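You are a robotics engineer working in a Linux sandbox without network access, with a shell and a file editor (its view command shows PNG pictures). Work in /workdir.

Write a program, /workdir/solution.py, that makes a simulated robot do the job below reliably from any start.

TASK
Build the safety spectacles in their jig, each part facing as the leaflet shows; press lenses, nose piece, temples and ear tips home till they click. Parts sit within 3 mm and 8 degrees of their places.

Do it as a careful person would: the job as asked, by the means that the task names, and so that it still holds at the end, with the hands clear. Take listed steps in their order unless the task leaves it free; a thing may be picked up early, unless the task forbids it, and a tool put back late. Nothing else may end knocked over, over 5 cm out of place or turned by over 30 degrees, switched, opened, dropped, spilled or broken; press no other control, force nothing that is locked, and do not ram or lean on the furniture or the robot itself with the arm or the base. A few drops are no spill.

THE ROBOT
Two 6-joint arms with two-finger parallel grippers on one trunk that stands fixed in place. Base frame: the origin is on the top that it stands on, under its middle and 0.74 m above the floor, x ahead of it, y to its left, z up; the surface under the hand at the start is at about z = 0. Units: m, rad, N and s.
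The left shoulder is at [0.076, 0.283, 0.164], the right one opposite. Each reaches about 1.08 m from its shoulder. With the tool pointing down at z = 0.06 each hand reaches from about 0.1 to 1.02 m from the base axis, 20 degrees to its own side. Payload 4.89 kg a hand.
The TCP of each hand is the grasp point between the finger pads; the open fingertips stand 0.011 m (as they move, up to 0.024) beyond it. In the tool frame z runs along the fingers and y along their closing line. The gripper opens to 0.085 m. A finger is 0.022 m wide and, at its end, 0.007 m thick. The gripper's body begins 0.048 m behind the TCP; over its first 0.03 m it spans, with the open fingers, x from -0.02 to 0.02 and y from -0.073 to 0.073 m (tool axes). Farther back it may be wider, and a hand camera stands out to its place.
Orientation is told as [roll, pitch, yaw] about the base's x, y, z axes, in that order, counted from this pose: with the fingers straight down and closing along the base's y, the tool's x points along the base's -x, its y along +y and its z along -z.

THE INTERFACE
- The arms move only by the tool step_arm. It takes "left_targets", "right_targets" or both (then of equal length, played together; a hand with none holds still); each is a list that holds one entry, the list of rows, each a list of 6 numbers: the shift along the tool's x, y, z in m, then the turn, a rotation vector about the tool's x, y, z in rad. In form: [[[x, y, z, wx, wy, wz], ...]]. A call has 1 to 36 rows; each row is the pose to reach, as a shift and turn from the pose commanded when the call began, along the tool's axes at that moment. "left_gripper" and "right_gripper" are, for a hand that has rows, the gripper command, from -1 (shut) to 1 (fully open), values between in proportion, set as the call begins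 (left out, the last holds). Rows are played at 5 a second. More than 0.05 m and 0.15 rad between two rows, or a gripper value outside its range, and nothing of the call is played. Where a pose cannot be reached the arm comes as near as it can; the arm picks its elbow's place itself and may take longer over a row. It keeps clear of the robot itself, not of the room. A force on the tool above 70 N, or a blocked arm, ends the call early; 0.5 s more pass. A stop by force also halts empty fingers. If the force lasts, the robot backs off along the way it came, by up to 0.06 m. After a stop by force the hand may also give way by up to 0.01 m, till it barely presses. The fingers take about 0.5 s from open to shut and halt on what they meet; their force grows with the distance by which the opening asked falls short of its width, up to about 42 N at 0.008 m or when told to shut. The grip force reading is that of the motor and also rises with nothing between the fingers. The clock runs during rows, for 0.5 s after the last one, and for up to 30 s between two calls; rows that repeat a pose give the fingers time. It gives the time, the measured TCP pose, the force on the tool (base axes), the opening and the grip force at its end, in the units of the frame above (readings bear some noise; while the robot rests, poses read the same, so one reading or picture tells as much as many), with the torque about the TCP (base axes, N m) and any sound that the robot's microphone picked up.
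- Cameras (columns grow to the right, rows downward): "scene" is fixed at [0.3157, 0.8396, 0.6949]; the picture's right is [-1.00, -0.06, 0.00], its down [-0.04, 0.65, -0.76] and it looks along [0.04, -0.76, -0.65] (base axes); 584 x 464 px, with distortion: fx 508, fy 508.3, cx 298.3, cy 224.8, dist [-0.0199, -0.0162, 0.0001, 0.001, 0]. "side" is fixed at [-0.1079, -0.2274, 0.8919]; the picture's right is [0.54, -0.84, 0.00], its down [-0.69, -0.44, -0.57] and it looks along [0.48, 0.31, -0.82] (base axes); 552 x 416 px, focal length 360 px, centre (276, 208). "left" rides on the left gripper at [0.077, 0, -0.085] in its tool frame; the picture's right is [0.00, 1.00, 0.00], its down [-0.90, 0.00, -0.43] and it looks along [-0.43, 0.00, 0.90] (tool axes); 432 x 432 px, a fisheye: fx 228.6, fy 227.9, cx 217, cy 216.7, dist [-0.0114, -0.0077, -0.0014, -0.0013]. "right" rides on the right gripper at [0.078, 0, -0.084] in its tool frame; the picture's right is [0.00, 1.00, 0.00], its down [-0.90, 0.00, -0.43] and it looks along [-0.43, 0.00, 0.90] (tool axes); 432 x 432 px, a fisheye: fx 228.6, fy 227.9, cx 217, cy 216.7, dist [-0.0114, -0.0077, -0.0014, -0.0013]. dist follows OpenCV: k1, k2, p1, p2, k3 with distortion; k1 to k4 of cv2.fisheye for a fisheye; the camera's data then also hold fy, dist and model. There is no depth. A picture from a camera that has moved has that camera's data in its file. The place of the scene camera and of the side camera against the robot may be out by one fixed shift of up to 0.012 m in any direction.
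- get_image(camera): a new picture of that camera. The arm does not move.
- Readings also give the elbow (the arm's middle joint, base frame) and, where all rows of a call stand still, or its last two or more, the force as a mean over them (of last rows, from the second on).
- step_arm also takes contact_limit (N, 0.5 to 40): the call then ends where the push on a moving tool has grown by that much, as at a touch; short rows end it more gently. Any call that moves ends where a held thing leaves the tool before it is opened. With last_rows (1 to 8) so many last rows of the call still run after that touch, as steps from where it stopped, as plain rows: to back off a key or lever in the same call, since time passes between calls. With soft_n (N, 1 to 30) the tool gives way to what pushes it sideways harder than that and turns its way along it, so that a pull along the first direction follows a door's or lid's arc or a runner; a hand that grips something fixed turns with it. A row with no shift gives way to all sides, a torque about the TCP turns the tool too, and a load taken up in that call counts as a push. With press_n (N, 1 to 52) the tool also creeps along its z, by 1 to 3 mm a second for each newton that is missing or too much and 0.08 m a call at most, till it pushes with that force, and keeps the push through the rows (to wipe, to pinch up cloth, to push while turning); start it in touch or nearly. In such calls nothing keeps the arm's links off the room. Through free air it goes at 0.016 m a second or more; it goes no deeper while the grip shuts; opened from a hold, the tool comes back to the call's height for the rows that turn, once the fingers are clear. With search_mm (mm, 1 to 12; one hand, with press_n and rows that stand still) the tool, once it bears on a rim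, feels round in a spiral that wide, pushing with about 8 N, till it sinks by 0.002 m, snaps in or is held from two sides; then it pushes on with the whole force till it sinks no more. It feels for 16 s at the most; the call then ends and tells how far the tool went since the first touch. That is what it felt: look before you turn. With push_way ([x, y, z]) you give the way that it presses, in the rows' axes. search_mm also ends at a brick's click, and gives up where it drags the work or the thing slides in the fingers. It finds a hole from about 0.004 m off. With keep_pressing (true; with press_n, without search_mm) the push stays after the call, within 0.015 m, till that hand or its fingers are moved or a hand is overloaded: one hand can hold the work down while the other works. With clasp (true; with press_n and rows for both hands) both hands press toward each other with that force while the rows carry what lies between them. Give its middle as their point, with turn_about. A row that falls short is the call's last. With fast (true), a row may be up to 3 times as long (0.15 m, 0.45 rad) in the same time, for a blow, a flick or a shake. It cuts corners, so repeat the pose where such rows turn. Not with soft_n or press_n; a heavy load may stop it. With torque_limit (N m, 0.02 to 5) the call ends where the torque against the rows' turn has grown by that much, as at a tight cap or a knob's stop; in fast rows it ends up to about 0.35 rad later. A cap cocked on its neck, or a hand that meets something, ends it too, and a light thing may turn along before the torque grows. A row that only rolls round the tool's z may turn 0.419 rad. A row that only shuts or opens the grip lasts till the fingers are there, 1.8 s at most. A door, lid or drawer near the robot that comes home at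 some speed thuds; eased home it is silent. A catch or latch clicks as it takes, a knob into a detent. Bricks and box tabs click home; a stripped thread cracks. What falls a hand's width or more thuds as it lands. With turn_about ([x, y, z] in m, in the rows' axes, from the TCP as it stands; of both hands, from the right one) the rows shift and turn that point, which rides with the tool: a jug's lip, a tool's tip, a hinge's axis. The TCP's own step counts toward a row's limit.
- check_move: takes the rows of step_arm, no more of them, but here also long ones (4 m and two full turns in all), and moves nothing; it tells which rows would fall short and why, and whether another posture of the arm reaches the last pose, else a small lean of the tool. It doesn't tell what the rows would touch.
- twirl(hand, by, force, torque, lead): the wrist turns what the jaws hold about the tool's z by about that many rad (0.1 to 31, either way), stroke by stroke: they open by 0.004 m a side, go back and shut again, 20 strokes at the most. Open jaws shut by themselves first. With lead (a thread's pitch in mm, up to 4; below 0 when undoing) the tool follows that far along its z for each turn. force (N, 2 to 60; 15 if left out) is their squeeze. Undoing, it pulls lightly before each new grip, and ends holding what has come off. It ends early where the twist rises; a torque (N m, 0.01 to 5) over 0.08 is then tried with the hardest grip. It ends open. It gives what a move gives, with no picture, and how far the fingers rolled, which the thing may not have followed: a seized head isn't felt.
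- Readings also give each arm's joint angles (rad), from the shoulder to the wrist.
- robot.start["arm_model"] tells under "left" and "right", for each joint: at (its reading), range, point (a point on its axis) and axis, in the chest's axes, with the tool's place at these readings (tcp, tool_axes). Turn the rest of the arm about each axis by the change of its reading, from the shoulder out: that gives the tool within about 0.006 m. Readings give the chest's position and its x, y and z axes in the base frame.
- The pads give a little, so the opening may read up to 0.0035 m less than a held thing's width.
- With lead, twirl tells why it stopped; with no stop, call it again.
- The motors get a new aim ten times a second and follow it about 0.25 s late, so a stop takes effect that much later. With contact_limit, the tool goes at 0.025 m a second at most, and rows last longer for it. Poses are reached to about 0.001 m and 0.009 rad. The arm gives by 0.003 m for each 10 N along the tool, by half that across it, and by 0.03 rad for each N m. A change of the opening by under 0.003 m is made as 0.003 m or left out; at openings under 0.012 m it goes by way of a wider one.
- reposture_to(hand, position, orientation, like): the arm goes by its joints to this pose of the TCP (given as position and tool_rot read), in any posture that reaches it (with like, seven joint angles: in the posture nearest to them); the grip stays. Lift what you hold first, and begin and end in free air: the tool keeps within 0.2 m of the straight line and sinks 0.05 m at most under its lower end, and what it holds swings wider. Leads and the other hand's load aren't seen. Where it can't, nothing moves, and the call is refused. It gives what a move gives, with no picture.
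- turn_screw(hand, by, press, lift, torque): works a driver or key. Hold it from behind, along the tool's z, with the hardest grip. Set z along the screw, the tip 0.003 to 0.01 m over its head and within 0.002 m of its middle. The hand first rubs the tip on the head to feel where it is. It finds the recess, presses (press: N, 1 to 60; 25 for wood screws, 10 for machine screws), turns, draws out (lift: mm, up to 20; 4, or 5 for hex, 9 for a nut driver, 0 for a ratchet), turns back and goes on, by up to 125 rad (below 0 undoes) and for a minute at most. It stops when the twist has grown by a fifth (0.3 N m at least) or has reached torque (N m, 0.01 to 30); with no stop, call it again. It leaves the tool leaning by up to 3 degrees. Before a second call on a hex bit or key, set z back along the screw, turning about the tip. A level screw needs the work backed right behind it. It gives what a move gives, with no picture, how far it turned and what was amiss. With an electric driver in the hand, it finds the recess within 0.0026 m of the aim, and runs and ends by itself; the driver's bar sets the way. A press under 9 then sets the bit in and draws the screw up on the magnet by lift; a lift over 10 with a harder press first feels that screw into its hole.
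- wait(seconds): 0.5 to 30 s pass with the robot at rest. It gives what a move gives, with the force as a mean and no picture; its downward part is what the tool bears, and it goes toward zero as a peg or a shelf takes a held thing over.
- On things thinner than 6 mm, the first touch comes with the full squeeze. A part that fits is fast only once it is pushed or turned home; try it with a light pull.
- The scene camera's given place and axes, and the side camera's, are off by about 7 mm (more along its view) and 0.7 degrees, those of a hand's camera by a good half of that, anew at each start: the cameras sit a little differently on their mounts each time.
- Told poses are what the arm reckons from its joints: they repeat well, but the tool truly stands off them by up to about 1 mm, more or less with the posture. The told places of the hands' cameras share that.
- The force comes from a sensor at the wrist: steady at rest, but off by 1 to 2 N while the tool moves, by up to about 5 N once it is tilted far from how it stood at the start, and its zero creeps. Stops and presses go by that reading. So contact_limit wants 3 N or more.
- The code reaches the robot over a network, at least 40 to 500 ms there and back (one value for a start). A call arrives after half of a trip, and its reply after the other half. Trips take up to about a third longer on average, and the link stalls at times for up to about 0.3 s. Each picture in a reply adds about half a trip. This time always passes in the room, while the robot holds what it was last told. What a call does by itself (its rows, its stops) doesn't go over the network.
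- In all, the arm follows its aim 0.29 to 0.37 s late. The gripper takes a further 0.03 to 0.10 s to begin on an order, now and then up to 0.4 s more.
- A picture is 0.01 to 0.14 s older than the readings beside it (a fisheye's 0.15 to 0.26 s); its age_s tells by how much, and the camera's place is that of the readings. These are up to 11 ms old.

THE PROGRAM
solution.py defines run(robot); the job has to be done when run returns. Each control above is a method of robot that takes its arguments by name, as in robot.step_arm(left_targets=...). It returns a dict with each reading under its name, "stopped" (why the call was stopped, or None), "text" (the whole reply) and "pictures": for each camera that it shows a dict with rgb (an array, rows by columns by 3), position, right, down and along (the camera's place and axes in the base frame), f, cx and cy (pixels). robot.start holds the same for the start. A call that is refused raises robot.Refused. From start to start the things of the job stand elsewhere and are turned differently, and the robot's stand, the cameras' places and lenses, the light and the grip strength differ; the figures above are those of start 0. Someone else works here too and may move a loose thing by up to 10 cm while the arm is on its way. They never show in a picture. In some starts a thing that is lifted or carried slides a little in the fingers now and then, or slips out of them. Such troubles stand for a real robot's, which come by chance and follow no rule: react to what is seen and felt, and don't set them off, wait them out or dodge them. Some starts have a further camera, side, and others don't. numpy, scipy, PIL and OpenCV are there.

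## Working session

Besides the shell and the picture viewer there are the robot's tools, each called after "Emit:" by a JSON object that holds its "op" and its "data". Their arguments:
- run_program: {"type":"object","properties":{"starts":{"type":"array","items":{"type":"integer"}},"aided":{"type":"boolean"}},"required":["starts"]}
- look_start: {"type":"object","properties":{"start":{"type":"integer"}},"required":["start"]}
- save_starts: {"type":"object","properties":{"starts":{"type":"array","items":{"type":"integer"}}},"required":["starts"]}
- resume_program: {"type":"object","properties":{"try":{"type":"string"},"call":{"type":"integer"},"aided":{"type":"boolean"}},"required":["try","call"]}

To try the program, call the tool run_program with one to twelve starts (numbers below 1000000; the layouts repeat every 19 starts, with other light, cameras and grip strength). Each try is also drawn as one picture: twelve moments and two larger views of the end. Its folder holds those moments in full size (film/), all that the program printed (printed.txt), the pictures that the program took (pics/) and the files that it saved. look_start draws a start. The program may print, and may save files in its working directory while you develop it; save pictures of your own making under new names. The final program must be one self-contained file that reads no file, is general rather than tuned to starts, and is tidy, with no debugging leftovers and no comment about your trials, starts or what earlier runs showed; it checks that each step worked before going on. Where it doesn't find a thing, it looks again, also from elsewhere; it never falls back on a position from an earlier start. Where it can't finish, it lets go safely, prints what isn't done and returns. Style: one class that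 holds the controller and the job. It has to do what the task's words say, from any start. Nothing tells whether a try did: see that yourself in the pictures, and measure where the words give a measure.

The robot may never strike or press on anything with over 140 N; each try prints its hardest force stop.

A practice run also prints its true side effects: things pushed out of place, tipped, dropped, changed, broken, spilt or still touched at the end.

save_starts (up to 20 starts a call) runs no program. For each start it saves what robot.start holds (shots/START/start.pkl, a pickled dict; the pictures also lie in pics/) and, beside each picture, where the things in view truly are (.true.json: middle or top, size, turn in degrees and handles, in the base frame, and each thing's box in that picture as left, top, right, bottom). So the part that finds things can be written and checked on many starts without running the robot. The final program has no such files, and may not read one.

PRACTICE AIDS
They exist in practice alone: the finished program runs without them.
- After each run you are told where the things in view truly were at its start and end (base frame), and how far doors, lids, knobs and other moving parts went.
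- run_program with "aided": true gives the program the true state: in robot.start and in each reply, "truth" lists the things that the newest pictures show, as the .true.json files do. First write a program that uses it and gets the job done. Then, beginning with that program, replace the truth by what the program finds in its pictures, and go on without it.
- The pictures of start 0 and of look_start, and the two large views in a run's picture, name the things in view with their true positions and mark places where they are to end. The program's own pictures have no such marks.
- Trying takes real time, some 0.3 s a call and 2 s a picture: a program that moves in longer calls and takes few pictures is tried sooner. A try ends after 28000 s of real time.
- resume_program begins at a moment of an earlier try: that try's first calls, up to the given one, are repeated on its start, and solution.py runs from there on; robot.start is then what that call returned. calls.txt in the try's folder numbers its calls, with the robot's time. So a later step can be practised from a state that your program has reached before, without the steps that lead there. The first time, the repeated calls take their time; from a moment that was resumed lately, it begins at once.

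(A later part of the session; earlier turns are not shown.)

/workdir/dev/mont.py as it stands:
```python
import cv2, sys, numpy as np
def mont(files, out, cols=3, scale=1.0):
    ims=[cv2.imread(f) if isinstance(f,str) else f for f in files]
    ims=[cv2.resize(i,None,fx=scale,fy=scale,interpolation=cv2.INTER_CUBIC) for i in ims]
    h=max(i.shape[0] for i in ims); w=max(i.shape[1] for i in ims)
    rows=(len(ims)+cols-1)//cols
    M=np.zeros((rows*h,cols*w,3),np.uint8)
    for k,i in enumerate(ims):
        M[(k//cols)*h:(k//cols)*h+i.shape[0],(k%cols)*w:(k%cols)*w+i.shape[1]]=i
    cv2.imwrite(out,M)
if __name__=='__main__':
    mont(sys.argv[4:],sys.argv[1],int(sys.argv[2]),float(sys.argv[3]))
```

```bash
cd /workdir && sed -n 400,790p src/40_robot.py; cat dev/wrap.py
```

```text
        lean = 0.3 if angle < 5 else 4
        part.pose = fit(SHAPES[kind], COLOURS[kind], T, views, freedom(T, (2, 2, 2, lean, lean, 4), middle),
                        self.screens(part), (4, 3, 2, 2)).pose

    def fit_frame(self, views):
        """Fits the frame and its temples, which have a little play in the jig, to views."""
        T, temples = in_jig(self.frame.pose), self.all_of("temple", built=True)
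        shape = SHAPES["frame"] + [apply(temple.seat, piece) for temple in temples for piece in SHAPES["temple"]]
        lean = 0.3 if temples else 0.1
        found = fit(shape, "striped", T, views, freedom(T, (1.5, 1.5, 0.7, lean, lean, 0.7)),
                    self.screens(self.frame, self.jig, *temples), (6, 4, 2, 2))
        self.note("frame", found, self.frame)
        if found.count > 100 and found.support < 0.07:
            raise RuntimeError("the frame is not where it was")
        return found.pose

    # ------------------------------------------------------------ choosing a grip

    def passable(self, space, T, opening, height):
        """Whether a hand can come straight down to T from a height."""
        balls = hand_balls(opening)
        return all(self.room(space, shift(z=z) @ T, balls) > 0.0004
                   for z in np.linspace(0, height, int(height / 0.02) + 2))

    def choose_grip(self, part, ends, height, spaces, options, start=None):
        """The best hand and grip of the options to take a part from start and lower it from a height to an end."""
        start = part.pose if start is None else start

        def cost(option):
            grip, roll, spare, end = option
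            return (grip.cost + roll / 900 - 100 * spare + gap(start, end)[1] / 900 + 15 * (end - ends[0])[2, 3]
                    + sum(((180 - tilt(T @ grip.tool)) / 40) ** 2 for T in (start, end)))

        failures = {}
        for option in sorted(itertools.product(options, (0, 180), (2 * SPARE, SPARE), ends), key=cost):
            grip, roll, spare, end = option
            tool, short = grip.tool @ turn("z", roll), (end - ends[0])[2, 3]
            for space in spaces:
                key = space.hand, grip.group, roll, spare, id(end)
                if failures.get(key, 0) < 3:
                    if (self.passable(space, start @ tool, grip.width + spare, APPROACH[part.kind])
                            and self.passable(space, end @ tool, grip.width + SPARE, height - short)):
                        return SimpleNamespace(hand=space.hand, part=part, tool=tool, width=grip.width, end=end,
                                               short=short, opening=grip.width + spare, cost=cost(option),
                                               building=True)
                    failures[key] = failures.get(key, 0) + 1
        return None

    def table_poses(self, part, goal, rest):
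        """Poses on free spots of the table in which a part could rest on its way to the goal."""
        kind, size = part.kind, np.ptp(skin(part.kind), axis=0).max()
        around = packed(TRUNK + self.clutter + self.boxes(part))
        spots = [spot for spot in lattice((0.18, -0.34, 0.03), (0.46, 0.34, 0.03), 0.04).reshape(-1, 3)
                 if clearance(np.array([[*spot, 0.01 + size / 2]]), around) > 0.03]
        spots.sort(key=lambda spot: norm(2 * spot - goal[:3, 3] - part.pose[:3, 3]))
        for spot, yaw in itertools.product(spots[:15:3], (0, 45, -45, 90, -90, 135, -135, 180)):
            T = turn("z", heading(goal) + yaw) @ rest
            T[:3, 3] = (spot - centre(kind, T)) * [1, 1, 0]
            yield shift(z=-apply(T, skin(kind))[:, 2].min()) @ T

    def plan(self, part, goal, hands):
        """A grip that takes a part to its goal or, failing that, to a better place to take it from."""
        kind, height = part.kind, RIM[part.kind] + 0.03
        spaces = [self.space(hand, part, other_at=self.parking(OTHER[hand], part)) for hand in hands]
        pack, goal = spaces[0].pack, shift(z=CATCH[kind] * (kind == "lens")) @ goal
        builders = roomy(kind, goal, [grip for grip in grips(kind) if grip.builds], pack)
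        ends = [goal] + {"lens": [goal @ turn("z", 180)], "side shield": [shift(z=0.04) @ goal]}.get(kind, [])
        direct = self.choose_grip(part, ends, height, spaces, roomy(kind, part.pose, builders, pack))
        if direct:
            return direct
        takers = roomy(kind, part.pose, grips(kind), pack)
        for rest in RESTS[kind][kind not in STANDING:]:
            halfway = kind in STANDING and part.pose[2, 2] < -0.5 < rest[2, 2] < 0.5
            for T in self.table_poses(part, goal, rest):
                now, later = roomy(kind, T, takers, pack), roomy(kind, T, builders, pack)
                if not now or not (later or halfway):
                    break
                first = self.choose_grip(part, [T], 0.03, spaces, now)
                if first and (halfway or self.choose_grip(part, ends, height, spaces, later, T)):
                    first.building = False
                    return first
        return None

    def confirm(self, plan):
        """Whether the hand has a way, which the robot permits, to both ends of a plan."""
        self.set_fingers(plan.hand, plan.opening)
        space = self.space(plan.hand, plan.part)
        for T, opening in ((plan.part.pose @ plan.tool, plan.opening), (plan.end @ plan.tool, plan.width + SPARE)):
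            if self.route(space, T, hand_balls(opening)) is None:
                self.refused.append((plan.hand, T))
                return False
        return True

    # ------------------------------------------------------------ handling

    def pick(self, plan, views):
        """Grips a part, after a last look from just above it."""
        hand, part = plan.hand, plan.part
        height = APPROACH[part.kind]
        self.travel(hand, shift(z=height) @ part.pose @ plan.tool)
        view, before = self.look(hand), part.pose
        there = fit(SHAPES[part.kind], COLOURS[part.kind], before, [view], freedom(before, (1.5, 1.5, 0.5, 1, 1, 2)),
                    self.screens(part), (4, 2))
        self.note("there", there, part)
        if there.count > 20 and there.support < (0.15 if part.kind == "side shield" else 0.35):
            self.forget(part)
            raise RuntimeError(f"the {part.kind} has moved")
        self.refine(part, views + [view])
        target = part.pose @ plan.tool
        self.descend(hand, target, height - 0.005)
        if self.feel(hand, shift(z=0.002) @ target, 0.004) or self.feel(hand, target, 0.001):
            if self.height_over(hand, target) > 0.002:
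                self.rise(hand, height)
                raise RuntimeError(f"the fingers met something by the {part.kind}")
        self.set_fingers(hand, 0.0)
        width = self.reading[hand + "_width"]
        self.note("grip", width=width, height=self.height_over(hand, target))
        if abs(width - plan.width) > min(0.003, 0.5 * plan.width):
            self.set_fingers(hand, plan.opening)
            self.rise(hand, height)
            raise RuntimeError(f"the grip on the {part.kind} missed")
        plan.tool, plan.origin = centred(part.kind, inverse(part.pose) @ self.tool(hand), plan.width), part.pose
        self.held = plan

    def let_go(self, height):
        """Opens the fingers a little and leaves straight up."""
        plan, self.held = self.held, None
        plan.part.pose = self.tool(plan.hand) @ inverse(plan.tool)
        self.set_fingers(plan.hand, plan.width + SPARE)
        self.rise(plan.hand, height)

    def set_down(self, T):
        """Lowers the held part onto the place T and lets go of it; an upright rod goes back into its holder."""
        plan = self.held
        hand, kind, target = plan.hand, plan.part.kind, T @ plan.tool
        upright = kind not in STANDING and tilt(T) < 20
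        self.travel(hand, shift(z=0.045 if upright else 0.03) @ target)
        if not (upright and any(height < 0.02 for height in self.peck(target, 0.024) if kind == "temple")):
            self.feel(hand, shift(z=0.005) @ target, 0.005)
        self.feel(hand, shift(z=-0.004) @ target, 0.001)
        self.let_go(APPROACH[kind])

    def seat_pose(self, kind, seat):
        """Where a part belongs: shields and tips follow the temple that they go on."""
        if kind in ("side shield", "ear tip"):
            temple = min(self.all_of("temple", built=True), key=lambda one: norm((one.seat - seat)[:2, 3]))
            return temple.pose @ inverse(temple.nominal) @ seat
        return self.frame.pose @ seat

    def fit_held(self, view, spread, starts=((0, 0, 0),)):
        """Fits the held part to a view, letting it slide and swivel between the pads."""
        plan = self.held
        kind, pads = plan.part.kind, self.tool(plan.hand) @ shift(z=finger_reach(plan.width) - 0.004)
        akin = [thing for thing in self.all_of(kind) if thing is not plan.part]
        views, results = [without(view, COLOURS[kind], (), akin)], []
        for x, z, angle in starts:
            T = pads @ shift(x * MM, 0, z * MM) @ turn("y", angle) @ inverse(pads) @ plan.part.pose
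            ways = freedom(T, (spread[0], 0.5, spread[0], 0.2, spread[1], 0.2), pads)
            results.append(fit(SHAPES[kind], COLOURS[kind], T, views, ways, self.screens(plan.part), (6, 4, 2, 2)))
        return max(results, key=lambda found: (2 * found.support - 1) * found.count)

    def line_up(self, seat):
        """Brings the held part over its seat and measures both; gives the tool's goal."""
        plan = self.held
        hand, part = plan.hand, plan.part
        self.travel(hand, shift(z=RIM[part.kind] + 0.028) @ self.seat_pose(part.kind, seat) @ plan.tool)
        part.pose = self.tool(hand) @ inverse(plan.tool)
        view = self.look(hand)
        self.place_frame(self.fit_frame([view]))
        steady = self.fit_held(view, (0.15, 0.15) if part.kind == "lens" else (0.5, 0.4))
        slid = self.fit_held(view, (3, 5), itertools.product((0, -4, 4), (0, 4), (0, -7, 7)))
        self.note("held", steady, part)
        self.note("slid", slid, part)
        found = slid if slid.support > steady.support + 0.15 else steady
        if found.support > 0.4:
            plan.tool = inverse(found.pose) @ self.tool(hand)
        return self.seat_pose(part.kind, seat) @ plan.tool

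    def height_over(self, hand, goal):
        return self.tool(hand)[2, 3] - goal[2, 3]

    def press(self, hand, travel):
        """Pushes down harder and harder till a click is heard, then takes the push off again by feel."""
        start, idle = self.aims[hand], self.reading[hand + "_contact_force"][2]
        touch = self.tool(hand)

        def push():
            return self.reading[hand + "_contact_force"][2] - idle

        depth = travel + 0.004
        while not self.snapped and depth < travel + 0.03 and push() < 50:
            deeper = shift(z=-depth) @ start
            if not self.play(hand, straight(self.aims[hand], deeper, 0.002) + [deeper]):
                break
            depth += min(0.003, (55 - push()) * 0.0003)
        self.note("press", push=push(), sunk=self.height_over(hand, touch))
        for _ in range(5):
            if push() > 3:
                self.play(hand, [shift(z=0.00025 * push()) @ self.aims[hand]] * 2)
        self.aims[hand] = self.tool(hand)

    def press_on_top(self, hand, part):
        """Presses a part that lies in its seat with the shut fingers."""
        self.set_fingers(hand, 0.0)
        tool = self.aims[hand]
        top = apply(part.pose, (0, 0, skin(part.kind)[:, 2].max()))
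        target = pose(top - finger_reach(0.0) * tool[:3, 2], tool[:3, :3])
        self.line(hand, shift(z=0.012) @ target, 0.008)
        self.feel(hand, shift(z=-0.004) @ target, 0.001)
        self.press(hand, CATCH[part.kind])
        self.rise(hand, 0.04)

    def peck(self, goal, rim):
        """Lowers the held part on one spot after another round goal; yields the height at which it stops."""
        hand = self.held.hand
        along = goal[:3, 1] * [1, 1, 0] / norm(goal[:2, 1])
        self.descend(hand, goal, rim + 0.015)
        self.feel(hand, shift(z=rim + 0.004) @ goal, 0.004)
        for number, (u, v) in enumerate(PECKS):
            spot = shift(*(u * np.cross(along, (0, 0, 1)) + v * along) * MM) @ goal
            if number:
                above = shift(z=max(self.height_over(hand, goal), rim) + 0.004) @ spot
                self.play(hand, straight(self.aims[hand], shift(z=(above - self.aims[hand])[2, 3]) @ self.aims[hand],
                                         0.003) + [above] * 2)
            self.feel(hand, shift(z=rim - 0.012) @ spot, 0.001)
            self.note("peck", u=u * MM, v=v * MM, height=self.height_over(hand, goal))
            yield self.height_over(hand, goal)

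    def insert(self, seat):
        """Finds the mouth of its seat with the held part, by sight and by touch, and takes it home."""
        hand, kind = self.held.hand, self.held.part.kind
        goal, highest, pushes = self.line_up(seat), 0.0, 0
        mouth = shift(*self.frame.pose[:3, 1] * 0.0026 * (kind == "side shield")) @ goal
        for height in self.peck(mouth, RIM[kind]):
            if self.snapped or height < max(INSIDE[kind], highest - 0.003) and pushes < 3:
                pushes += 1
                if self.push_in(goal):
                    return self.finish(seat)
            highest = max(highest, height)
        self.rise(hand, 0.02, 0.003)
        raise RuntimeError(f"the {kind} does not go in")

    def push_in(self, goal):
        """Takes the held part on from the mouth of its seat, and tells whether the fingers may let go."""
        plan = self.held
        hand, kind = plan.hand, plan.part.kind
        if kind == "side shield":
            if not any(self.feel(hand, shift(z=height) @ goal, 0.005, 10) for height in (0.075, plan.short + 0.005)
                       if self.height_over(hand, goal) > height):
                self.feel(hand, shift(z=plan.short - 0.002) @ goal, 0.001, 6)
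            self.note("slide", height=self.height_over(hand, goal))
            return self.height_over(hand, goal) < RIM[kind] - 0.015
        if kind != "lens":
            self.press(hand, CATCH[kind])
        return self.snapped or kind in STANDING or kind == "ear tip" and self.height_over(hand, goal) < 0.007

    def finish(self, seat):
        """Lets go of the part in its seat, presses it if it has not clicked yet, and checks that it sits there."""
        hand, part = self.held.hand, self.held.part
        self.let_go({"lens": 0.015, "temple": 0.065}.get(part.kind, 0.045))
        part.pose = self.seat_pose(part.kind, seat)
        if part.kind in ("lens", "nose piece") and not self.snapped:
            self.press_on_top(hand, part)
        if part.kind == "side shield":
            self.examine(hand, part)
            self.note("shield", SimpleNamespace(pose=part.pose, support=part.score, count=0),
                      SimpleNamespace(kind=part.kind, pose=self.seat_pose(part.kind, seat)))
            if not self.in_mouth(part, seat, 0.0045):
                raise RuntimeError("the side shield is not down on its temple")
        elif not self.snapped:
            raise RuntimeError(f"the {part.kind} did not click")
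        self.count_in(hand, part, seat)

    def in_mouth(self, part, seat, height):
        """Whether a part lies in line with its seat and at most a height over it."""
        off = inverse(self.seat_pose(part.kind, seat)) @ part.pose
        return norm(off[:2, 3]) < 0.004 and off[2, 3] < height and gap(off, np.eye(4))[1] < 15

    def count_in(self, hand, part, seat):
        """Takes a part as built in. A temple is measured, for the parts that go on it."""
        part.pose = self.seat_pose(part.kind, seat)
        part.nominal, part.seat = seat, inverse(self.frame.pose) @ part.pose
        if part.kind == "temple":
            views = self.look_round(hand, part, 2, (), part.pose[:3, 0], 0.17)
            self.place_frame(self.fit_frame(views))
            found = fit(SHAPES["temple"], "striped", part.pose, views,
                        freedom(part.pose, (0.2, 0.2, 0.3, 0.5, 0.5, 0.5)), self.screens(part), (5, 3, 2))
            self.note("temple", found, part)
            part.pose, part.seat = found.pose, inverse(self.frame.pose) @ found.pose

    def note(self, *what, **more):
        pass

    # ------------------------------------------------------------ the job

    def choose_part(self, kind, seat):
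        """The loose part for a seat: the one that leaves the shorter way for its twin."""
        seats = [self.frame.pose @ other for step, other in self.steps_left() if step == kind]
        loose = self.all_of(kind, built=False)
        if not loose:
            raise RuntimeError(f"no {kind} is to be seen")
        return min(loose, key=lambda part: norm((part.pose - seats[0])[:3, 3]) - norm((part.pose - seats[-1])[:3, 3])
                   + (part.score < 0.6) - self.in_mouth(part, seat, RIM[kind]))

    def do_step(self, kind, seat):
        """Builds one part in, by way of other places on the table if it lies awkwardly."""
        self.snapped, self.refused = False, []
        part, looker, views = self.choose_part(kind, seat), None, []
        for _ in range(16):
            goal = self.seat_pose(kind, seat)
            hands = sorted(HANDS, key=lambda hand: norm(self.arms[hand].base - (part.pose + goal)[:3, 3] / 2)
                           - (hand == looker))
            plan = self.plan(part, goal, hands)
            hand = plan.hand if plan else hands[0]
            if hand != looker:
                self.park(OTHER[hand], part)
                looker, views = hand, self.examine(hand, part)
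                if kind == "side shield" and self.in_mouth(part, seat, 0.0045):
                    return self.count_in(hand, part, seat)
            elif plan is None:
                break
            elif self.confirm(plan):
                self.note("plan", plan, part)
                waiting = plan.building and self.in_mouth(part, seat, RIM[kind] - 0.003)
                self.pick(plan, views)
                if waiting and self.push_in(goal @ plan.tool):
                    return self.finish(seat)
                self.rise(hand, 0.035, 0.006)
                if plan.building:
                    return self.insert(seat if gap(plan.end, goal)[1] < 90 else seat @ turn("z", 180))
                self.set_down(plan.end)
                looker = None
        raise RuntimeError(f"no grip takes the {kind} to its seat")

    def put_back(self):
        """Puts a held part back where it came from or, failing that, down where it is."""
        try:
            self.set_down(self.held.origin)
        except RuntimeError:
            if self.held:
                self.feel(self.held.hand, shift(z=-0.3) @ self.aims[self.held.hand], 0.004)
                self.let_go(0.05)

    def clear_away(self):
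        """Empties both hands and takes them out of the way."""
        if self.held:
            self.put_back()
        for hand in sorted(HANDS, key=lambda hand: -self.aims[hand][2, 3]):
            if gap(self.aims[hand], PARKED[hand])[0] > 0.02 and not self.travel(hand, PARKED[hand], required=False):
                self.feel(hand, shift(z=np.clip(0.25 - self.aims[hand][2, 3], 0.01, 0.1)) @ self.aims[hand], 0.005, 10)
                self.park(hand)

    def steps_left(self):
        return STEPS[len(self.all_of(*HOLDS, built=True)):]

    def build(self):
        """Does the leaflet's steps in their order, and takes stock of the table again after any trouble."""
        troubles, known, stale = 0, False, False
        while troubles < PATIENCE and self.steps_left():
            kind, seat = self.steps_left()[0]
            try:
                if not known:
                    self.get_bearings()
                elif stale:
                    self.clear_away()
                    self.take_stock(self.overview())
                known, stale = True, False
                self.do_step(kind, seat)
            except (RuntimeError, ValueError, self.robot.Refused) as trouble:
                self.note("trouble", trouble)
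                print(f"{kind}: {trouble}")
                troubles, stale = troubles + 1, True
        try:
            self.clear_away()
        except (RuntimeError, self.robot.Refused) as trouble:
            print(f"the hands are not parked: {trouble}")
        left = [kind for kind, _ in self.steps_left()]
        print("not done: " + ", ".join(left) if left else "the spectacles are built")


def run(robot):
    SpectacleBuilder(robot).build()


# ======== development wrapper: logging only
import pickle, time, traceback
_NM={'safety lens':'lens','safety frame temple':'temple','safety frame front':'frame','temple holder':'holder'}
_F=open('notes.txt','w')
def _say(*a): print(*a,file=_F,flush=True)
class _Spy:
    rel=None; seen={}
    def __init__(s,robot): s.r=robot; s.start=robot.start; s.log=[]; s.truth=[]; s.n=0; s.b=None; s.Refused=robot.Refused; s.t=0; s.events=[]
    def __getattr__(s,name):
        def call(**kw):
            if name=='step_arm': kw=_meddle(s,kw)
            r=getattr(s.r,name)(**kw); s.n+=1; s.t=r.get('time',s.t)
            e=dict(n=s.n,call=name,kw=kw,read={k:v for k,v in r.items() if k not in('pictures','arm_model')})
            if name=='get_image':
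                p=dict(r['pictures'][kw['camera']]); p['rgb']=cv2.imencode('.jpg',p['rgb'],[cv2.IMWRITE_JPEG_QUALITY,98,cv2.IMWRITE_JPEG_SAMPLING_FACTOR,cv2.IMWRITE_JPEG_SAMPLING_FACTOR_444])[1]; e['pic']=p; s.truth=r.get('truth') or []
                b=s.b; e['things']=[dict(vars(t)) for t in b.things]; e['mounts']=dict(b.mounts); e['clutter']=b.clutter; e['where']=[f.name for f in traceback.extract_stack()][-6:-1]
                e['held']=b.held and dict(kind=b.held.part.kind,tool=b.held.tool,hand=b.held.hand,width=b.held.width,index=[t is b.held.part for t in b.things].index(True))
            elif name=='check_move':
                if 'every row' not in r['text']: _say('   ?',s.n,r['text'][:170])
            else:
                ex=[l[:140] for l in r['text'].split('\n') if not l.startswith(('head pan','left_','right_','chest','time','left joints','right joints')) and 'changed by as much' not in l and l!='heard: snap' and 'stops so far' not in l]
                if ex: _say('   !',s.n,ex)
                s.watch(r)
            s.log.append(e); return r
        return call
    def watch(s,r):
        b=s.b; tr=[x for x in r.get('truth') or [] if 'centre' in x]; mine=None
        if b.held:
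            h=b.held.hand; T=pose(r[h+'_position'],Rotation.from_euler('xyz',r[h+'_tool_rot']).as_matrix())@DOWN
            P=T@inverse(b.held.tool); m=centre(b.held.part.kind,P)
            c=[x for x in tr if _NM.get(x['name'],x['name'])==b.held.part.kind]
            if c:
                mine=min(c,key=lambda x:norm(x['centre']-m)); rel=apply(inverse(T),mine['centre'])*1000
                if s.rel is not None and norm(rel-s.rel)>2: _say('   SLID',s.n,b.held.part.kind,np.round(rel-s.rel,1).tolist(),'y%d t%d'%((heading(P)-mine['yaw']+180)%360-180,tilt(P)-mine['tilt']),'w %.1f'%(r[h+'_width']*1000)); s.rel=rel; s.events.append('slid%d'%s.n)
                if s.rel is None: s.rel=rel
        else: s.rel=None
        now={}
        for x in tr: now.setdefault(x['name'],[]).append(x['centre'])
            old=s.seen.get(k)
            if old and len(old)==len(v) and not(b.held and _NM.get(k,k)==b.held.part.kind):
                for c in v:
                    d=min(norm(np.subtract(c,o)) for o in old)
                    if d>0.0035: _say('   MOVED',s.n,k,'by %d to'%(d*1000),np.round(np.array(c)*1000).astype(int).tolist()); s.events.append('moved%d'%s.n)
        s.seen=now
def _meddle(spy,kw): return kw
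def _err(spy,t):
    c=[x for x in spy.truth if _NM.get(x['name'],x['name'])==t.kind]
    if not c or t.kind not in HOLDS: return ''
    m=centre(t.kind,t.pose)-t.pose[:3,2]*(.003 if t.kind=='temple' else 0); x=min(c,key=lambda x:norm(x['centre']-m))
    return 'err %s y%d t%d'%(np.round((m-x['centre'])*1000,1).tolist(),round((heading(t.pose)-x['yaw']+180)%360-180),round(tilt(t.pose)-x['tilt']))
def _note(self,tag,a=None,part=None,**more):
    spy=self.robot; o=' '.join('%s %.1f'%(k,v if k=='push' else v*1000) for k,v in more.items())
    if tag=='plan': o='%s %s lean %d/%d w %.1f open %.0f cost %.1f score %.2f %s %s'%(part.kind,a.hand,180-tilt(part.pose@a.tool),180-tilt(a.end@a.tool),a.width*1000,a.opening*1000,a.cost,part.score,'' if a.building else 'VIA TABLE',_err(spy,part))
    elif tag=='trouble': o='#### '+str(a)
    elif a is not None: o='sup %.2f n %d moved %s %s'%(a.support,a.count,np.round(between(part.pose,a.pose)*1000,1).tolist(),_err(spy,SimpleNamespace(kind=part.kind,pose=a.pose)))
    _say(' ' if tag!='plan' else '',spy.n,tag,o,'snap' if tag=='press' and self.snapped else '')
SpectacleBuilder.note=_note
_stock=SpectacleBuilder.take_stock
def _take(self,views):
    _stock(self,views); spy=self.robot; keep=spy.truth; spy.truth=[x for e in [e for e in spy.log if 'pic' in e][-8:] for x in e['read'].get('truth') or []][::-1]
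    _say(spy.n,'stock',' | '.join('%s %.2f %s'%(t.kind[:4],t.score,_err(spy,t)[4:] or np.round(t.pose[:2,3]*1000).tolist()) for t in self.things if t.seat is None and t.kind in HOLDS),'clutter',len(self.clutter)); spy.truth=keep
SpectacleBuilder.take_stock=_take
PATIENCE=3
def run(robot):
    spy=_Spy(robot); t0=time.time(); c0=time.process_time()
    try:
        spy.b=SpectacleBuilder(spy); spy.b.build()
    except Exception: print(traceback.format_exc()[-700:])
    pickle.dump(spy.log,open('log.pkl','wb'))
    print('END built %d calls %d sim %d real %d cpu %d'%(sum(t.seat is not None for t in spy.b.things),spy.n,spy.t,time.time()-t0,time.process_time()-c0),' '.join(spy.events[:12]))
```

```bash
cd /workdir/dev && cat nt.sh; for s in 0 5 8 12; do echo "== $s"; grep -E "####|SLID|MOVED|pop|END|!" ../runs/024_start$s/notes.txt | cut -c1-200 | head -30; done; cat ../runs/024_start2/notes.txt | cut -c1-150 | head -100
```

```text
#!/bin/bash
# nt.sh RUN [from] [to]: short notes
awk -v a=${2:-0} -v b=${3:-99999} '{n=($1 ~ /^[0-9]+$/)?$1:$2; if(n+0>=a && n+0<=b) print}' /workdir/runs/$1/notes.txt | grep -v -E "\['head pan[^']*'\]| there | calib | slid | grip | frame sup 0.[3-9]| temple sup" | cut -c1-${W:-170}
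== 0
   ! 96 ['stopped in row 3 (left hand): the force on the tool passed its limit at 70 N (the readings are from after the stop); the commanded pose is n']
   SLID 169 nose piece [1.4, 0.4, -1.8] y0 t-4 w 13.6
   ! 172 ['heard: pop']
   SLID 172 nose piece [1.2, -0.4, -1.7] y0 t-2 w 13.1
   MOVED 292 side shield by 38 to [297, 217, 51]
   MOVED 355 side shield by 39 to [298, 83, 51]
== 5
   ! 2 ['head pan, tilt: [0.11, 1.173]']
   ! 4 ['head pan, tilt: [0.11, 1.173]']
   ! 7 ['head pan, tilt: [0.11, 1.173]']
   ! 10 ['head pan, tilt: [0.11, 1.173]']
   ! 11 ['head pan, tilt: [0.11, 1.173]']
   ! 14 ['head pan, tilt: [0.11, 1.173]']
   ! 17 ['head pan, tilt: [0.11, 1.173]']
   ! 18 ['head pan, tilt: [0.11, 1.173]']
   ! 20 ['head pan, tilt: [0.11, 1.173]']
   ! 23 ['head pan, tilt: [0.11, 1.173]']
   ! 26 ['head pan, tilt: [0.11, 1.173]']
   ! 27 ['head pan, tilt: [0.11, 1.173]']
   ! 30 ['head pan, tilt: [0.11, 1.173]']
   ! 33 ['head pan, tilt: [0.11, 1.173]']
   ! 36 ['head pan, tilt: [0.11, 1.173]']
   ! 39 ['head pan, tilt: [0.11, 1.173]']
   ! 42 ['head pan, tilt: [0.11, 1.173]']
   ! 45 ['head pan, tilt: [0.11, 1.173]']
   ! 46 ['head pan, tilt: [0.11, 1.173]']
   ! 48 ['head pan, tilt: [0.11, 1.173]']
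   ! 49 ['head pan, tilt: [0.11, 1.173]']
   ! 52 ['head pan, tilt: [0.11, 1.173]']
   ! 53 ['head pan, tilt: [0.11, 1.173]']
   ! 56 ['head pan, tilt: [0.11, 1.173]']
   ! 59 ['head pan, tilt: [0.11, 1.173]']
   ! 60 ['head pan, tilt: [0.11, 1.173]']
   ! 63 ['head pan, tilt: [0.11, 1.173]']
   ! 66 ['head pan, tilt: [0.11, 1.173]']
   ! 67 ['head pan, tilt: [0.11, 1.173]']
   ! 70 ['head pan, tilt: [0.11, 1.173]']
== 8
  275 trouble #### the side shield is not where it was seen 
  375 trouble #### the side shield is not where it was seen 
  426 trouble #### the side shield is not where it was seen 
== 12
   ! 2 ['head pan, tilt: [-0.017, 1.093]']
   ! 4 ['head pan, tilt: [-0.017, 1.093]']
   ! 7 ['head pan, tilt: [-0.017, 1.093]']
   ! 10 ['head pan, tilt: [-0.017, 1.093]']
   ! 11 ['head pan, tilt: [-0.017, 1.093]']
   ! 14 ['head pan, tilt: [-0.017, 1.093]']
   ! 17 ['head pan, tilt: [-0.017, 1.093]']
   ! 18 ['head pan, tilt: [-0.017, 1.093]']
   ! 20 ['head pan, tilt: [-0.017, 1.093]']
   ! 23 ['head pan, tilt: [-0.017, 1.093]']
   ! 26 ['head pan, tilt: [-0.017, 1.093]']
   ! 27 ['head pan, tilt: [-0.017, 1.093]']
   ! 30 ['head pan, tilt: [-0.017, 1.093]']
   ! 33 ['head pan, tilt: [-0.017, 1.093]']
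   ! 34 ['head pan, tilt: [-0.017, 1.093]']
   ! 36 ['head pan, tilt: [-0.017, 1.093]']
   ! 37 ['head pan, tilt: [-0.017, 1.093]']
   ! 40 ['head pan, tilt: [-0.017, 1.093]']
   ! 41 ['head pan, tilt: [-0.017, 1.093]']
   ! 44 ['head pan, tilt: [-0.017, 1.093]']
   ! 47 ['head pan, tilt: [-0.017, 1.093]']
   ! 48 ['head pan, tilt: [-0.017, 1.093]']
   ! 51 ['head pan, tilt: [-0.017, 1.093]']
   ! 52 ['head pan, tilt: [-0.017, 1.093]']
   ! 54 ['head pan, tilt: [-0.017, 1.093]']
   ! 55 ['head pan, tilt: [-0.017, 1.093]']
   ! 58 ['head pan, tilt: [-0.017, 1.093]']
   ! 59 ['head pan, tilt: [-0.017, 1.093]']
   ! 62 ['head pan, tilt: [-0.017, 1.093]']
   ! 65 ['head pan, tilt: [-0.017, 1.093]']
  31 calib sup 0.88 n 814 moved [1.3, 0.5, 0.0, 0.0, 0.0, 0.8]  
  31 calib sup 0.85 n 655 moved [1.8, -2.3, 0.0, 0.0, 0.0, -7.9]  
31 stock lens 0.86 [-0.7, -0.2, -2.2] y-180 t1 | lens 0.82 [-0.3, -1.0, -1.7] y-179 t2 | ear  0.98 [-1.0, -2.4, -0.6] y0 t0 | ear  0.98 [-1.2, -1.4, -
  49 calib sup 0.83 n 3290 moved [0.2, -0.2, 0.0, 0.0, 0.0, 0.1]  
  66 calib sup 0.85 n 3530 moved [-0.4, 0.7, 0.0, 0.0, 0.0, 1.0]  
66 stock lens 0.75 [-0.7, -0.3, -2.2] y0 t1 | lens 0.73 [-0.2, -1.1, -1.5] y-179 t1 | ear  0.94 [-0.7, -1.5, -0.2] y-1 t0 | ear  0.91 [-0.9, -2.3, -0.
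 79 plan lens left lean 0/0 w 33.7 open 48 cost -0.9 score 0.94  err [-0.6, -0.1, -0.4] y0 t0 
  83 there sup 0.90 n 99 moved [-0.0, -0.2, 0.2, -16.9, 1.0, 4.4] err [-0.6, -0.2, -0.2] y0 t1 
  87 grip width 33.9 height 0.2 
  91 frame sup 0.88 n 268 moved [0.1, 0.0, 0.1, 0.3, 0.0, -0.1]  
  91 held sup 0.91 n 114 moved [-0.6, 0.1, -0.0, -1.8, 0.1, 0.0] err [-0.2, -0.3, 0.1] y0 t0 
  91 slid sup 0.95 n 115 moved [-0.6, 0.3, 0.1, -19.2, 0.1, -0.1] err [-0.2, -0.1, 0.2] y0 t1 
  94 peck u 0.0 v 0.0 height 2.1 
  102 press push 25.4 sunk -1.3 snap
 119 plan lens left lean 0/0 w 33.7 open 48 cost -0.9 score 0.84  err [-0.3, -0.9, -0.7] y-180 t0 
  122 there sup 1.00 n 99 moved [0.1, -0.8, 0.6, 15.5, -0.3, -2.4] err [-0.2, -1.7, -0.1] y-180 t1 
  126 grip width 33.9 height 0.1 
  130 frame sup 0.85 n 225 moved [-0.4, -0.1, -0.4, -0.8, -0.0, 0.9]  
  130 held sup 0.91 n 84 moved [-0.9, -0.1, -0.0, 0.3, 0.2, -0.2] err [-0.6, -0.8, -1.0] y180 t0 
  130 slid sup 0.94 n 84 moved [-0.9, -0.2, 0.2, 2.3, 0.2, -0.4] err [-0.6, -1.0, -0.8] y180 t0 
  133 peck u 0.0 v 0.0 height 1.4 
  140 press push 18.7 sunk -1.4 snap
 156 plan nose piece left lean 14/0 w 12.4 open 26 cost -1.2 score 0.95  err [0.2, -1.3, 0.1] y0 t0 
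  159 there sup 0.89 n 92 moved [-0.3, 0.1, 0.0, 4.3, 6.8, -0.3] err [-0.1, -1.2, 0.2] y0 t0 
  163 grip width 14.5 height 0.5 
  167 frame sup 0.56 n 301 moved [0.8, 0.2, -0.2, 0.7, 0.2, 5.2]  
  167 held sup 0.72 n 102 moved [-0.1, -0.5, -0.1, 0.9, 0.6, 0.0] err [-0.5, -0.6, -0.5] y1 t-3 
  167 slid sup 0.77 n 94 moved [1.3, -0.4, -2.2, 0.8, 4.3, -0.2] err [1.0, -0.6, -2.6] y1 t-3 
  170 peck u 0.0 v 0.0 height 3.1 
   SLID 174 nose piece [1.3, -0.8, -2.4] y0 t0 w 13.6
  174 press push 26.7 sunk -4.3 snap
 194 plan temple right lean 0/0 w 3.9 open 18 cost -1.4 score 0.86  err [-0.4, -1.7, -0.4] y-3 t0 
  197 there sup 0.91 n 82 moved [-0.3, -0.5, -0.0, -4.1, -4.3, 0.2] err [-0.9, -2.0, -0.5] y-3 t0 
  201 grip width 4.1 height -0.0 
  205 frame sup 0.43 n 193 moved [-0.5, -1.2, 0.3, -0.1, -0.1, -1.5]  
  205 held sup 0.87 n 95 moved [0.1, -1.9, 0.0, -2.0, -0.7, -0.5] err [-0.8, -1.6, -1.4] y0 t0 
  205 slid sup 0.90 n 93 moved [3.3, -1.9, -4.3, -1.3, -60.3, -0.6] err [-0.9, -1.6, -5.8] y0 t4 
  208 peck u 0.0 v 0.0 height 0.3 
  209 press push 9.0 sunk -0.8 snap
  221 frame sup 0.71 n 682 moved [0.3, 0.7, 0.6, 0.1, 0.6, -3.2]  
  221 temple sup 0.71 n 288 moved [-0.1, 0.0, -0.1, 0.2, 0.6, -1.7] err [-0.4, -1.8, 0.3] y0 t0 
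 235 plan temple right lean 0/0 w 3.9 open 18 cost -1.4 score 0.83  err [-0.1, -1.2, -0.7] y-1 t0 
  238 there sup 0.80 n 84 moved [-0.0, -0.1, -0.0, -1.4, -0.9, 2.2] err [-0.1, -1.2, -0.7] y-1 t0 
  242 grip width 4.1 height 0.2 
  246 frame sup 0.57 n 297 moved [-0.1, 0.3, -0.6, 0.2, -1.3, -0.4]  
  246 held sup 0.78 n 96 moved [0.1, -1.9, 0.0, -2.4, -0.7, -0.4] err [-0.9, -1.9, -1.4] y0 t0 
  246 slid sup 0.82 n 93 moved [3.6, -1.9, -4.4, -2.2, -65.6, -0.6] err [-0.9, -2.0, -5.9] y0 t4 
  249 peck u 0.0 v 0.0 height 4.6 
  251 peck u 1.4 v 0.0 height 4.9 
  253 peck u -1.4 v 0.0 height 0.4 
  254 press push 9.9 sunk -1.3 snap
  265 frame sup 0.72 n 861 moved [-0.0, -0.2, 0.5, -0.2, 0.9, -11.5]  
  265 temple sup 0.80 n 285 moved [-0.0, -0.0, -0.2, 0.3, 0.3, -0.2] err [-0.2, -1.8, 0.1] y-1 t0 
 284 plan side shield left lean 0/0 w 9.1 open 23 cost -0.6 score 0.73  err [-0.1, -0.7, -0.1] y0 t0 
  288 there sup 0.94 n 76 moved [-0.1, 0.1, 0.0, 3.6, -1.7, -2.6] err [-0.3, -0.6, -0.0] y0 t0 
  292 grip width 9.3 height 0.4 
  297 frame sup 0.43 n 287 moved [-0.6, 0.8, -0.8, -1.5, -0.1, 2.7]  
  297 held sup 0.75 n 79 moved [-0.4, -0.8, -0.3, -0.9, 0.3, 0.6] err [-0.3, -0.9, -0.7] y0 t-1 
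  297 slid sup 0.83 n 83 moved [-0.6, -0.8, 0.4, -2.1, -101.8, 0.5] err [-2.2, -0.9, -1.2] y0 t5 
  300 peck u 0.0 v 0.0 height 104.0 
  303 slide height 38.7 
   MOVED 304 side shield by 39 to [248, 117, 51]
  316 shield sup 0.98 n 0 moved [0.3, 0.5, 0.6, 0.8, 0.0, 24.2] err [-0.8, -0.6, -0.3] y1 t0 
 332 plan side shield left lean 0/0 w 9.1 open 23 cost -0.7 score 0.89  err [-0.2, -0.3, -0.1] y1 t0 
  335 there sup 0.80 n 76 moved [-0.4, -0.3, 0.1, 1.4, -0.4, -9.7] err [-0.5, -0.6, 0.0] y0 t0 
  339 grip width 9.3 height 0.2 
  344 frame sup 0.37 n 274 moved [-0.7, 0.1, 0.6, 5.4, 0.7, 2.8]  
  344 held sup 0.72 n 79 moved [-0.7, -0.6, -0.5, -1.0, 0.2, -0.2] err [0.6, -1.0, -0.8] y0 t0 
  344 slid sup 0.82 n 78 moved [-0.4, -0.6, -2.2, -1.4, -2.1, -0.0] err [0.8, -1.0, -2.6] y0 t1 
  347 peck u 0.0 v 0.0 height 102.7 
  350 slide height 38.1 
   MOVED 351 side shield by 39 to [247, -16, 51]
  363 shield sup 1.00 n 0 moved [1.1, -0.5, 0.2, -5.5, 0.3, 9.7] err [-0.5, -1.4, -0.3] y0 t0 
 381 plan ear tip right lean 0/0 w 9.0 open 23 cost -1.4 score 1.07  err [-0.4, -1.6, -0.7] y0 t0 
  385 there sup 0.96 n 82 moved [-0.1, -0.4, 0.0, -1.0, -5.1, -6.4] err [-0.6, -2.0, -0.7] y0 t0 
  389 grip width 9.3 height -0.1 
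  393 frame sup 0.53 n 272 moved [1.2, -1.0, -0.0, -4.4, -0.2, -5.1]  
  393 held sup 0.94 n 76 moved [-0.1, -1.4, -0.1, 0.8, -1.4, 0.6] err [-0.5, -1.3, 0.1] y0 t1 
  393 slid sup 0.96 n 84 moved [-1.2, -1.4, 1.8, 0.5, -15.7, 0.3] err [-1.8, -1.3, 1.9] y0 t1 
  396 peck u 0.0 v 0.0 height 8.7 
  397 press push 12.4 sunk -8.6 snap
 417 plan ear tip right lean 0/0 w 9.0 open 23 cost -1.4 score 1.07  err [-0.6, -1.6, -0.8] y0 t0 
  421 there sup 0.99 n 84 moved [-0.1, -0.1, -0.1, -1.6, -3.5, -3.4] err [-0.7, -1.7, -0.9] y0 t0 
  425 grip width 9.3 height -0.3 
  429 frame sup 0.44 n 256 moved [0.2, 0.4, 0.1, 1.5, 0.5, 1.5]  
  429 held sup 0.91 n 76 moved [0.0, -1.6, 0.1, 0.9, -1.1, 0.6] err [-0.6, -1.7, -0.2] y0 t-1 
  429 slid sup 0.96 n 84 moved [-1.3, -1.6, 2.6, 0.7, -22.3, 0.5] err [-2.4, -1.7, 2.2] y0 t0 
  432 peck u 0.0 v 0.0 height 5.3 
  433 press push 23.9 sunk -5.0 snap
```

```bash
cd /workdir/dev && cat hx.py; cat x_head.py; cat lib.py | head -80
```

```text
"""kinematic harness: hx.py layouts... (rN = random variant)"""
from lib import *
from truth import truth
import os
VERB=os.environ.get('V')
class Fake:
    Refused=KeyError
    def __init__(s):
        s.T={'left':hand_pose((.6,.35,.35)),'right':hand_pose((.55,-.14,.35))}; s.w={h:.085 for h in HANDS}; s.rows=0; s.calls=0
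        s.start=dict(s.read(),arm_model=ARM); s.start['chest position']=[0,0,.164]
    def read(s):
        r=dict(stopped=None,text='')
        for h in HANDS: r[h+'_position']=s.T[h][:3,3]; r[h+'_tool_rot']=Rotation.from_matrix((s.T[h]@DOWN)[:3,:3]).as_euler('xyz'); r[h+'_width']=s.w[h]; r[h+'_contact_force']=[0,0,0]
        return r
    def step_arm(s,**k):
        h='left' if 'left_targets' in k else 'right'; rows=k[h+'_targets'][0]; s.T[h]=s.T[h]@twist(np.array(rows[-1])); s.rows+=len(rows); s.calls+=1
        s.w[h]=(k[h+'_gripper']+1)/2*WIDEST
        if s.w[h]<1e-6: s.w[h]=s.b.curw
        return s.read()
    def check_move(s,**k): s.calls+=1; return dict(text='')
def layout(i):
    T=truth(i); g=lambda n:[t for t in T if t['name']==n]; out=[]
    f=g('safety frame front'); c=f[0]['centre'] if f else np.add(g('sealed poly bag box')[0]['centre'],[-.38,.52,0])
    F=shift(c[0],c[1],.026)@turn('z',-90); out+=[('frame',F),('jig',F@shift(z=-.026))]
    l=g('leaflet')[0]; out.append(('leaflet',pose([*l['centre'][:2],0])@turn('z',l['yaw'])@shift(y=-.095)@turn('x',-27)))
    for n,k,loc in (('safety lens','lens rest',(0,.031)),('safety frame temple','holder',(-.06,.002))):
        ts=g(n); m=np.mean([t['centre'] for t in ts],0); out.append((k,pose([*m[:2],0])@turn('z',ts[0]['yaw'])@shift(-loc[0],-loc[1])))
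    for n in ('safety lens','safety frame temple','ear tip','nose piece','side shield'):
        for t in g(n):
            k=NM.get(n,n); P=truepose(t)
            if k=='side shield' and t['tilt']>45: P=turn('z',t['yaw'])@turn('y',90); P[:3,3]=np.array([*t['centre'][:2],.0046])-centre(k,P)
            if k=='nose piece': P=truepose(dict(t,tilt=15,centre=[*t['centre'][:2],.0062]))
            out.append((k,P))
    return out
def randomise(out,seed,kinds=('side shield','nose piece'),lying=0.15):
    rg=np.random.default_rng(seed); keep=[o for o in out if o[0] not in kinds]
    for k,_ in [o for o in out if o[0] in kinds]:
        while True:
            rest=RESTS[k][rg.integers(1,len(RESTS[k]))] if (rg.random()<lying and (k!='nose piece' or lying>.5)) or k in('temple','ear tip') else RESTS[k][0]
            P=turn('z',rg.uniform(-180,180))@rest; p=np.array([rg.uniform(.1,.46),rg.uniform(-.35,.3),0]); P[:3,3]=(p-centre(k,P))*[1,1,0]; P=shift(z=-apply(P,skin(k))[:,2].min())@P
            pk=packed(TRUNK+[b for kk,T in keep for b in solids(T,BULK[kk])])
            if clearance(np.pad(apply(P,skin(k)),((0,0),(0,1))),pk)>.004 and min(norm((p-a.base)[:2]) for a in ARMS.values())>.14: keep.append((k,P)); break
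    return keep
class B(SpectacleBuilder):
    curw=0.01
    def note(s,tag,a=None,part=None,**m):
        if tag=='plan': s.curw=a.width; s.out.append('%s%s%s%d/%d%s'%(part.kind[:4],':',a.hand[0],180-tilt(part.pose@a.tool),180-tilt(a.end@a.tool),'' if a.building else '(VIA)')+('^' if getattr(a,'short',0) else ''))
        if tag=='trouble': s.out.append('####'+str(a)); s.bad+=1
        if VERB and tag in('plan','trouble'): print('   ',s.out[-1],part and P3(part.pose),'%.1f'%(time.time()-s.t0))
        if s.bad>1: raise StopIteration
    def look(s,hand): s.pics+=1; return SimpleNamespace(camera=s.aims[hand]@pose(CAMERA),hand=hand)
    def get_bearings(s):
        s.overview()
        for k,T in s.lay: s.add(k,T)
        s.frame,s.jig=s.things[:2]; s.clutter=[]; s.clutter=s.backdrop() if hasattr(s,'backdrop') else []
        for h in HANDS[::-1]: s.park(OTHER[h]); s.look_round(h,s.frame,4,distance=.125)
    def take_stock(s,v): pass
    def search(s,kind,views,low,high,step,skipped=None):
        if len(views)<2: s.out.append('views%d'%len(views))
        return [(1.,skipped.pose)] if len(views)>1 else []
    def refine(s,*a): pass
    def fit_frame(s,v): return s.frame.pose
    def fit_held(s,*a,**k): return SimpleNamespace(pose=s.held.part.pose,support=1.,count=100)
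    def press(s,*a,**k): s.snapped=True; return True
    def feel(s,hand,T,stride,force=4): s.play(hand,straight(s.aims[hand],T,stride)); return False
    def peck(s,goal,rim):
        h=CATCH[s.held.part.kind] if s.held.part.kind!='side shield' else .1
        s.play(s.held.hand,straight(s.aims[s.held.hand],shift(z=h)@goal)); yield h
    def set_down(s,T):
        p=s.held; SpectacleBuilder.set_down(s,T); p.part.pose=T
def fit(shape,colour,T,*a,**k): return SimpleNamespace(pose=T,support=1.,count=100)
import lib; lib.fit=fit
def go(lay,name):
    r=Fake(); b=B(r); r.b=b; b.lay=lay; b.out=[]; b.bad=0; b.pics=0; b.t0=time.time()
    import io,contextlib
    try:
        with contextlib.redirect_stdout(sys.stdout if VERB else io.StringIO()): b.build()
    except StopIteration: pass
    n=len(b.all_of(*HOLDS,built=True))
    print(name,'OK ' if n==9 and not b.bad else 'BAD',n,'rows',r.rows,'calls',r.calls,'pics',b.pics,'cpu %.0f'%(time.time()-b.t0),' '.join(b.out),flush=True); return b
if __name__=='__main__':
    for a in sys.argv[1:]:
        if a[0]=='r': go(randomise(layout(int(a[1:])%19),int(a[1:])),a)
        elif a[0]=='d': n=int(a[1:]); go(randomise(layout(n%19),n,('lens','nose piece','temple','ear tip')[n%4:][:1],1.),a)
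        else: go(layout(int(a)),a)
import numpy as np
def show(tag,r,h,name):
    tr=[(t['centre'],t['yaw'],t['tilt']) for t in r.get('truth') or [] if name in t['name'] or 'front' in t['name']]
    ex=[l[:150] for l in r['text'].split('\n') if not l.startswith(('left_','right_','chest','time','left joints','right joints'))]
    print(tag,'%.0fs'%r['time'],r[h+'_position'],r[h+'_contact_force'],r[h+'_width'],ex,tr)
def go(robot,h,rows,**k): return robot.step_arm(**{h+'_targets':[[list(map(float,r))+[0.]*(6-len(r)) for r in rows]]},**k)
import glob as _g
for _f in sorted(_g.glob('/workdir/src/*.py')): exec(compile(open(_f).read(),_f,'exec'))
from show import load
from mont import mont
from cam import View
def mkview(pic):
    R=np.array([pic['right'],pic['down'],pic['along']],float).T; u,_,vt=np.linalg.svd(R)
    op=np.zeros(pic['rgb'].shape[:2],np.float32); cv2.circle(op,(int(pic['cx']),int(pic['cy'])),int(pic['f']*1.02),1,-1)
    return SimpleNamespace(rgb=pic['rgb'].astype(np.float32),told=pose(pic['position'],u@vt),focal=np.array([pic['f'],pic['fy']]),centre=np.array([pic['cx'],pic['cy']]),dist=np.array(pic['dist']),open=op)
def draw(view,shape,T,sc=4,pad=15,col=(0,255,255)):
    i,j,s,n=outline(view,shape,T); C=np.concatenate(shape); uv=pixels(view,apply(T,C[i]+s*(C[j]-C[i])))
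    lo=np.clip(uv.min(0)-pad,0,9999).astype(int); hi=(uv.max(0)+pad).astype(int)
    im=cv2.resize(np.clip(view.rgb[lo[1]:hi[1],lo[0]:hi[0],::-1],0,255).astype(np.uint8),None,fx=sc,fy=sc,interpolation=cv2.INTER_CUBIC)
    for p in uv: cv2.circle(im,tuple(np.rint((p-lo+0.5)*sc-0.5).astype(int)),1,col,-1)
    return im
def shapefit(views,likes,build,x0,sig,reaches=(8,5,3,2,2,2)):
    """build(x)-> shape, list of camera-from-object poses"""
    x0=np.array(x0,float); x=x0.copy(); sig=np.array(sig,float)
    for reach in reaches:
        shape,Ts=build(x); C=np.concatenate(shape); obs=[]
        for v,l,T in zip(views,likes,Ts):
            i,j,s,n=outline(v,shape,T); uv=pixels(v,apply(T,C[i]+s*(C[j]-C[i]))); o,w,_=find_edges(v,l,uv,n,reach)
            obs.append((i,j,s,n,uv+o[:,None]*n,w))
        def res(x):
            shape,Ts=build(x); C=np.concatenate(shape)
            return np.concatenate([((pixels(v,apply(T,C[i]+s*(C[j]-C[i])))-t)*n).sum(1) for v,T,(i,j,s,n,t,w) in zip(views,Ts,obs)])
        W=np.concatenate([o[5] for o in obs]); r=res(x)
        J=np.array([(res(x+e)-r)/0.01 for e in np.diag(sig*0.01)]).T; dz=np.zeros(len(x))
        for _ in range(5):
            w=W/(1+((r+J@dz)/(0.25*reach))**2)
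            H=J.T@(J*w[:,None])+np.eye(len(x)); dz=-np.linalg.solve(H,J.T@(w*r)+(x-x0)/sig)
        x=x+dz*sig
    r=res(x); print('median px',np.median(np.abs(r[W>0.3])),'n',(W>0.3).sum(),'of',len(W))
    return x,np.sqrt(np.diag(np.linalg.inv(H)))*sig
import pickle,time,sys,re
ARM=eval(re.search(r'^ARM= (.*)$',open('/workdir/dev/base2.py').read(),re.M).group(1))
ARMS={h:arm_build(ARM[h],np.array([0,0,.164])) for h in HANDS}
TRUNKB=link_balls([(np.array([0,0,0.]),np.array([0,0,.04]),.05),(np.array([-.07,0,.085]),np.array([.045,0,.085]),.033),(np.array([0,0,.1]),np.array([-.13,0,.7]),.022)])
def oldview(l):
    b=[TRUNKB]
    for h in HANDS:
        b+=[link_balls(posture(ARMS[h],l['tool'][h]).links),carry(l['tool'][h],hand_balls(l['read'][h+'_width']))]
    v=make_view(l['pic'],np.concatenate(b)); v.hand=l['cam']; v.name=l['name']; return v
def alltruth(L):
    T={}
    for l in L:
        for t in l['truth'] or []: T[(t['name'],tuple(t.get('centre',())))]=t
    return [T[k] for k in sorted(T)]
def overlay(v,extra=None):
    im=v.rgb[:,:,::-1].copy(); im[v.open<0.5]=im[v.open<0.5]*0.6+[100,0,100]; return np.clip(im,0,255).astype(np.uint8)
def P3(T): return np.round(T[:3,3]*1000,1).tolist(),round(heading(T),1),round(tilt(T),1)
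def rlog(run):
    import glob
    L=pickle.load(open((glob.glob('/workdir/runs/%s/log.pkl'%run) or glob.glob('/workdir/runs/%s*/log.pkl'%run))[0],'rb')); last={}
    for e in L:
        if 'left_position' in e['read']: last=e['read']
        else: e['read']=dict(last,**e['read'])
    return L
_GR={}
def builder(e):
    """an offline builder in the state of a logged picture"""
    start=dict(e['read']); start['arm_model']=ARM; start['chest position']=[0.0001,0,.164]
    b=SpectacleBuilder(SimpleNamespace(start=start))
    b.things=[SimpleNamespace(**t) for t in e['things']]; b.mounts=dict(e['mounts']); b.clutter=e['clutter']
    b.frame=([t for t in b.things if t.kind=='frame']+[None])[0]
    b.jig=([t for t in b.things if t.kind=='jig']+[None])[0]; b.robot.check_move=lambda **k:{'text':''}
    if e.get('held') and 'index' in e['held']: b.held=SimpleNamespace(**e['held'],part=b.things[e['held']['index']])
    for h in HANDS: b.openings[h]=min(start[h+'_width'],WIDEST)
    return b
def logview(e,b=None):
    b0=builder_light(e); p=dict(e['pic']); p['rgb']=cv2.imdecode(p['rgb'],1)
    v=make_view(p,b0); v.hand=e['kw']['camera']; v.n=e['n']
    if b: b.settle([v])
    else: seat_view(v,e['mounts'][v.hand])
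    return v
def toolof(read,h): return pose(read[h+'_position'],Rotation.from_euler('xyz',read[h+'_tool_rot']).as_matrix())@DOWN
def builder_light(e):
    b=[TRUNK_BALLS]
    for h in HANDS:
        T=toolof(e['read'],h); hb=carry(T,hand_balls(e['read'][h+'_width'])); b+=[link_balls(posture(ARMS[h],T).links),hb[hb[:,3]>.005] if e.get('held') and e['held']['hand']==h else hb]
```

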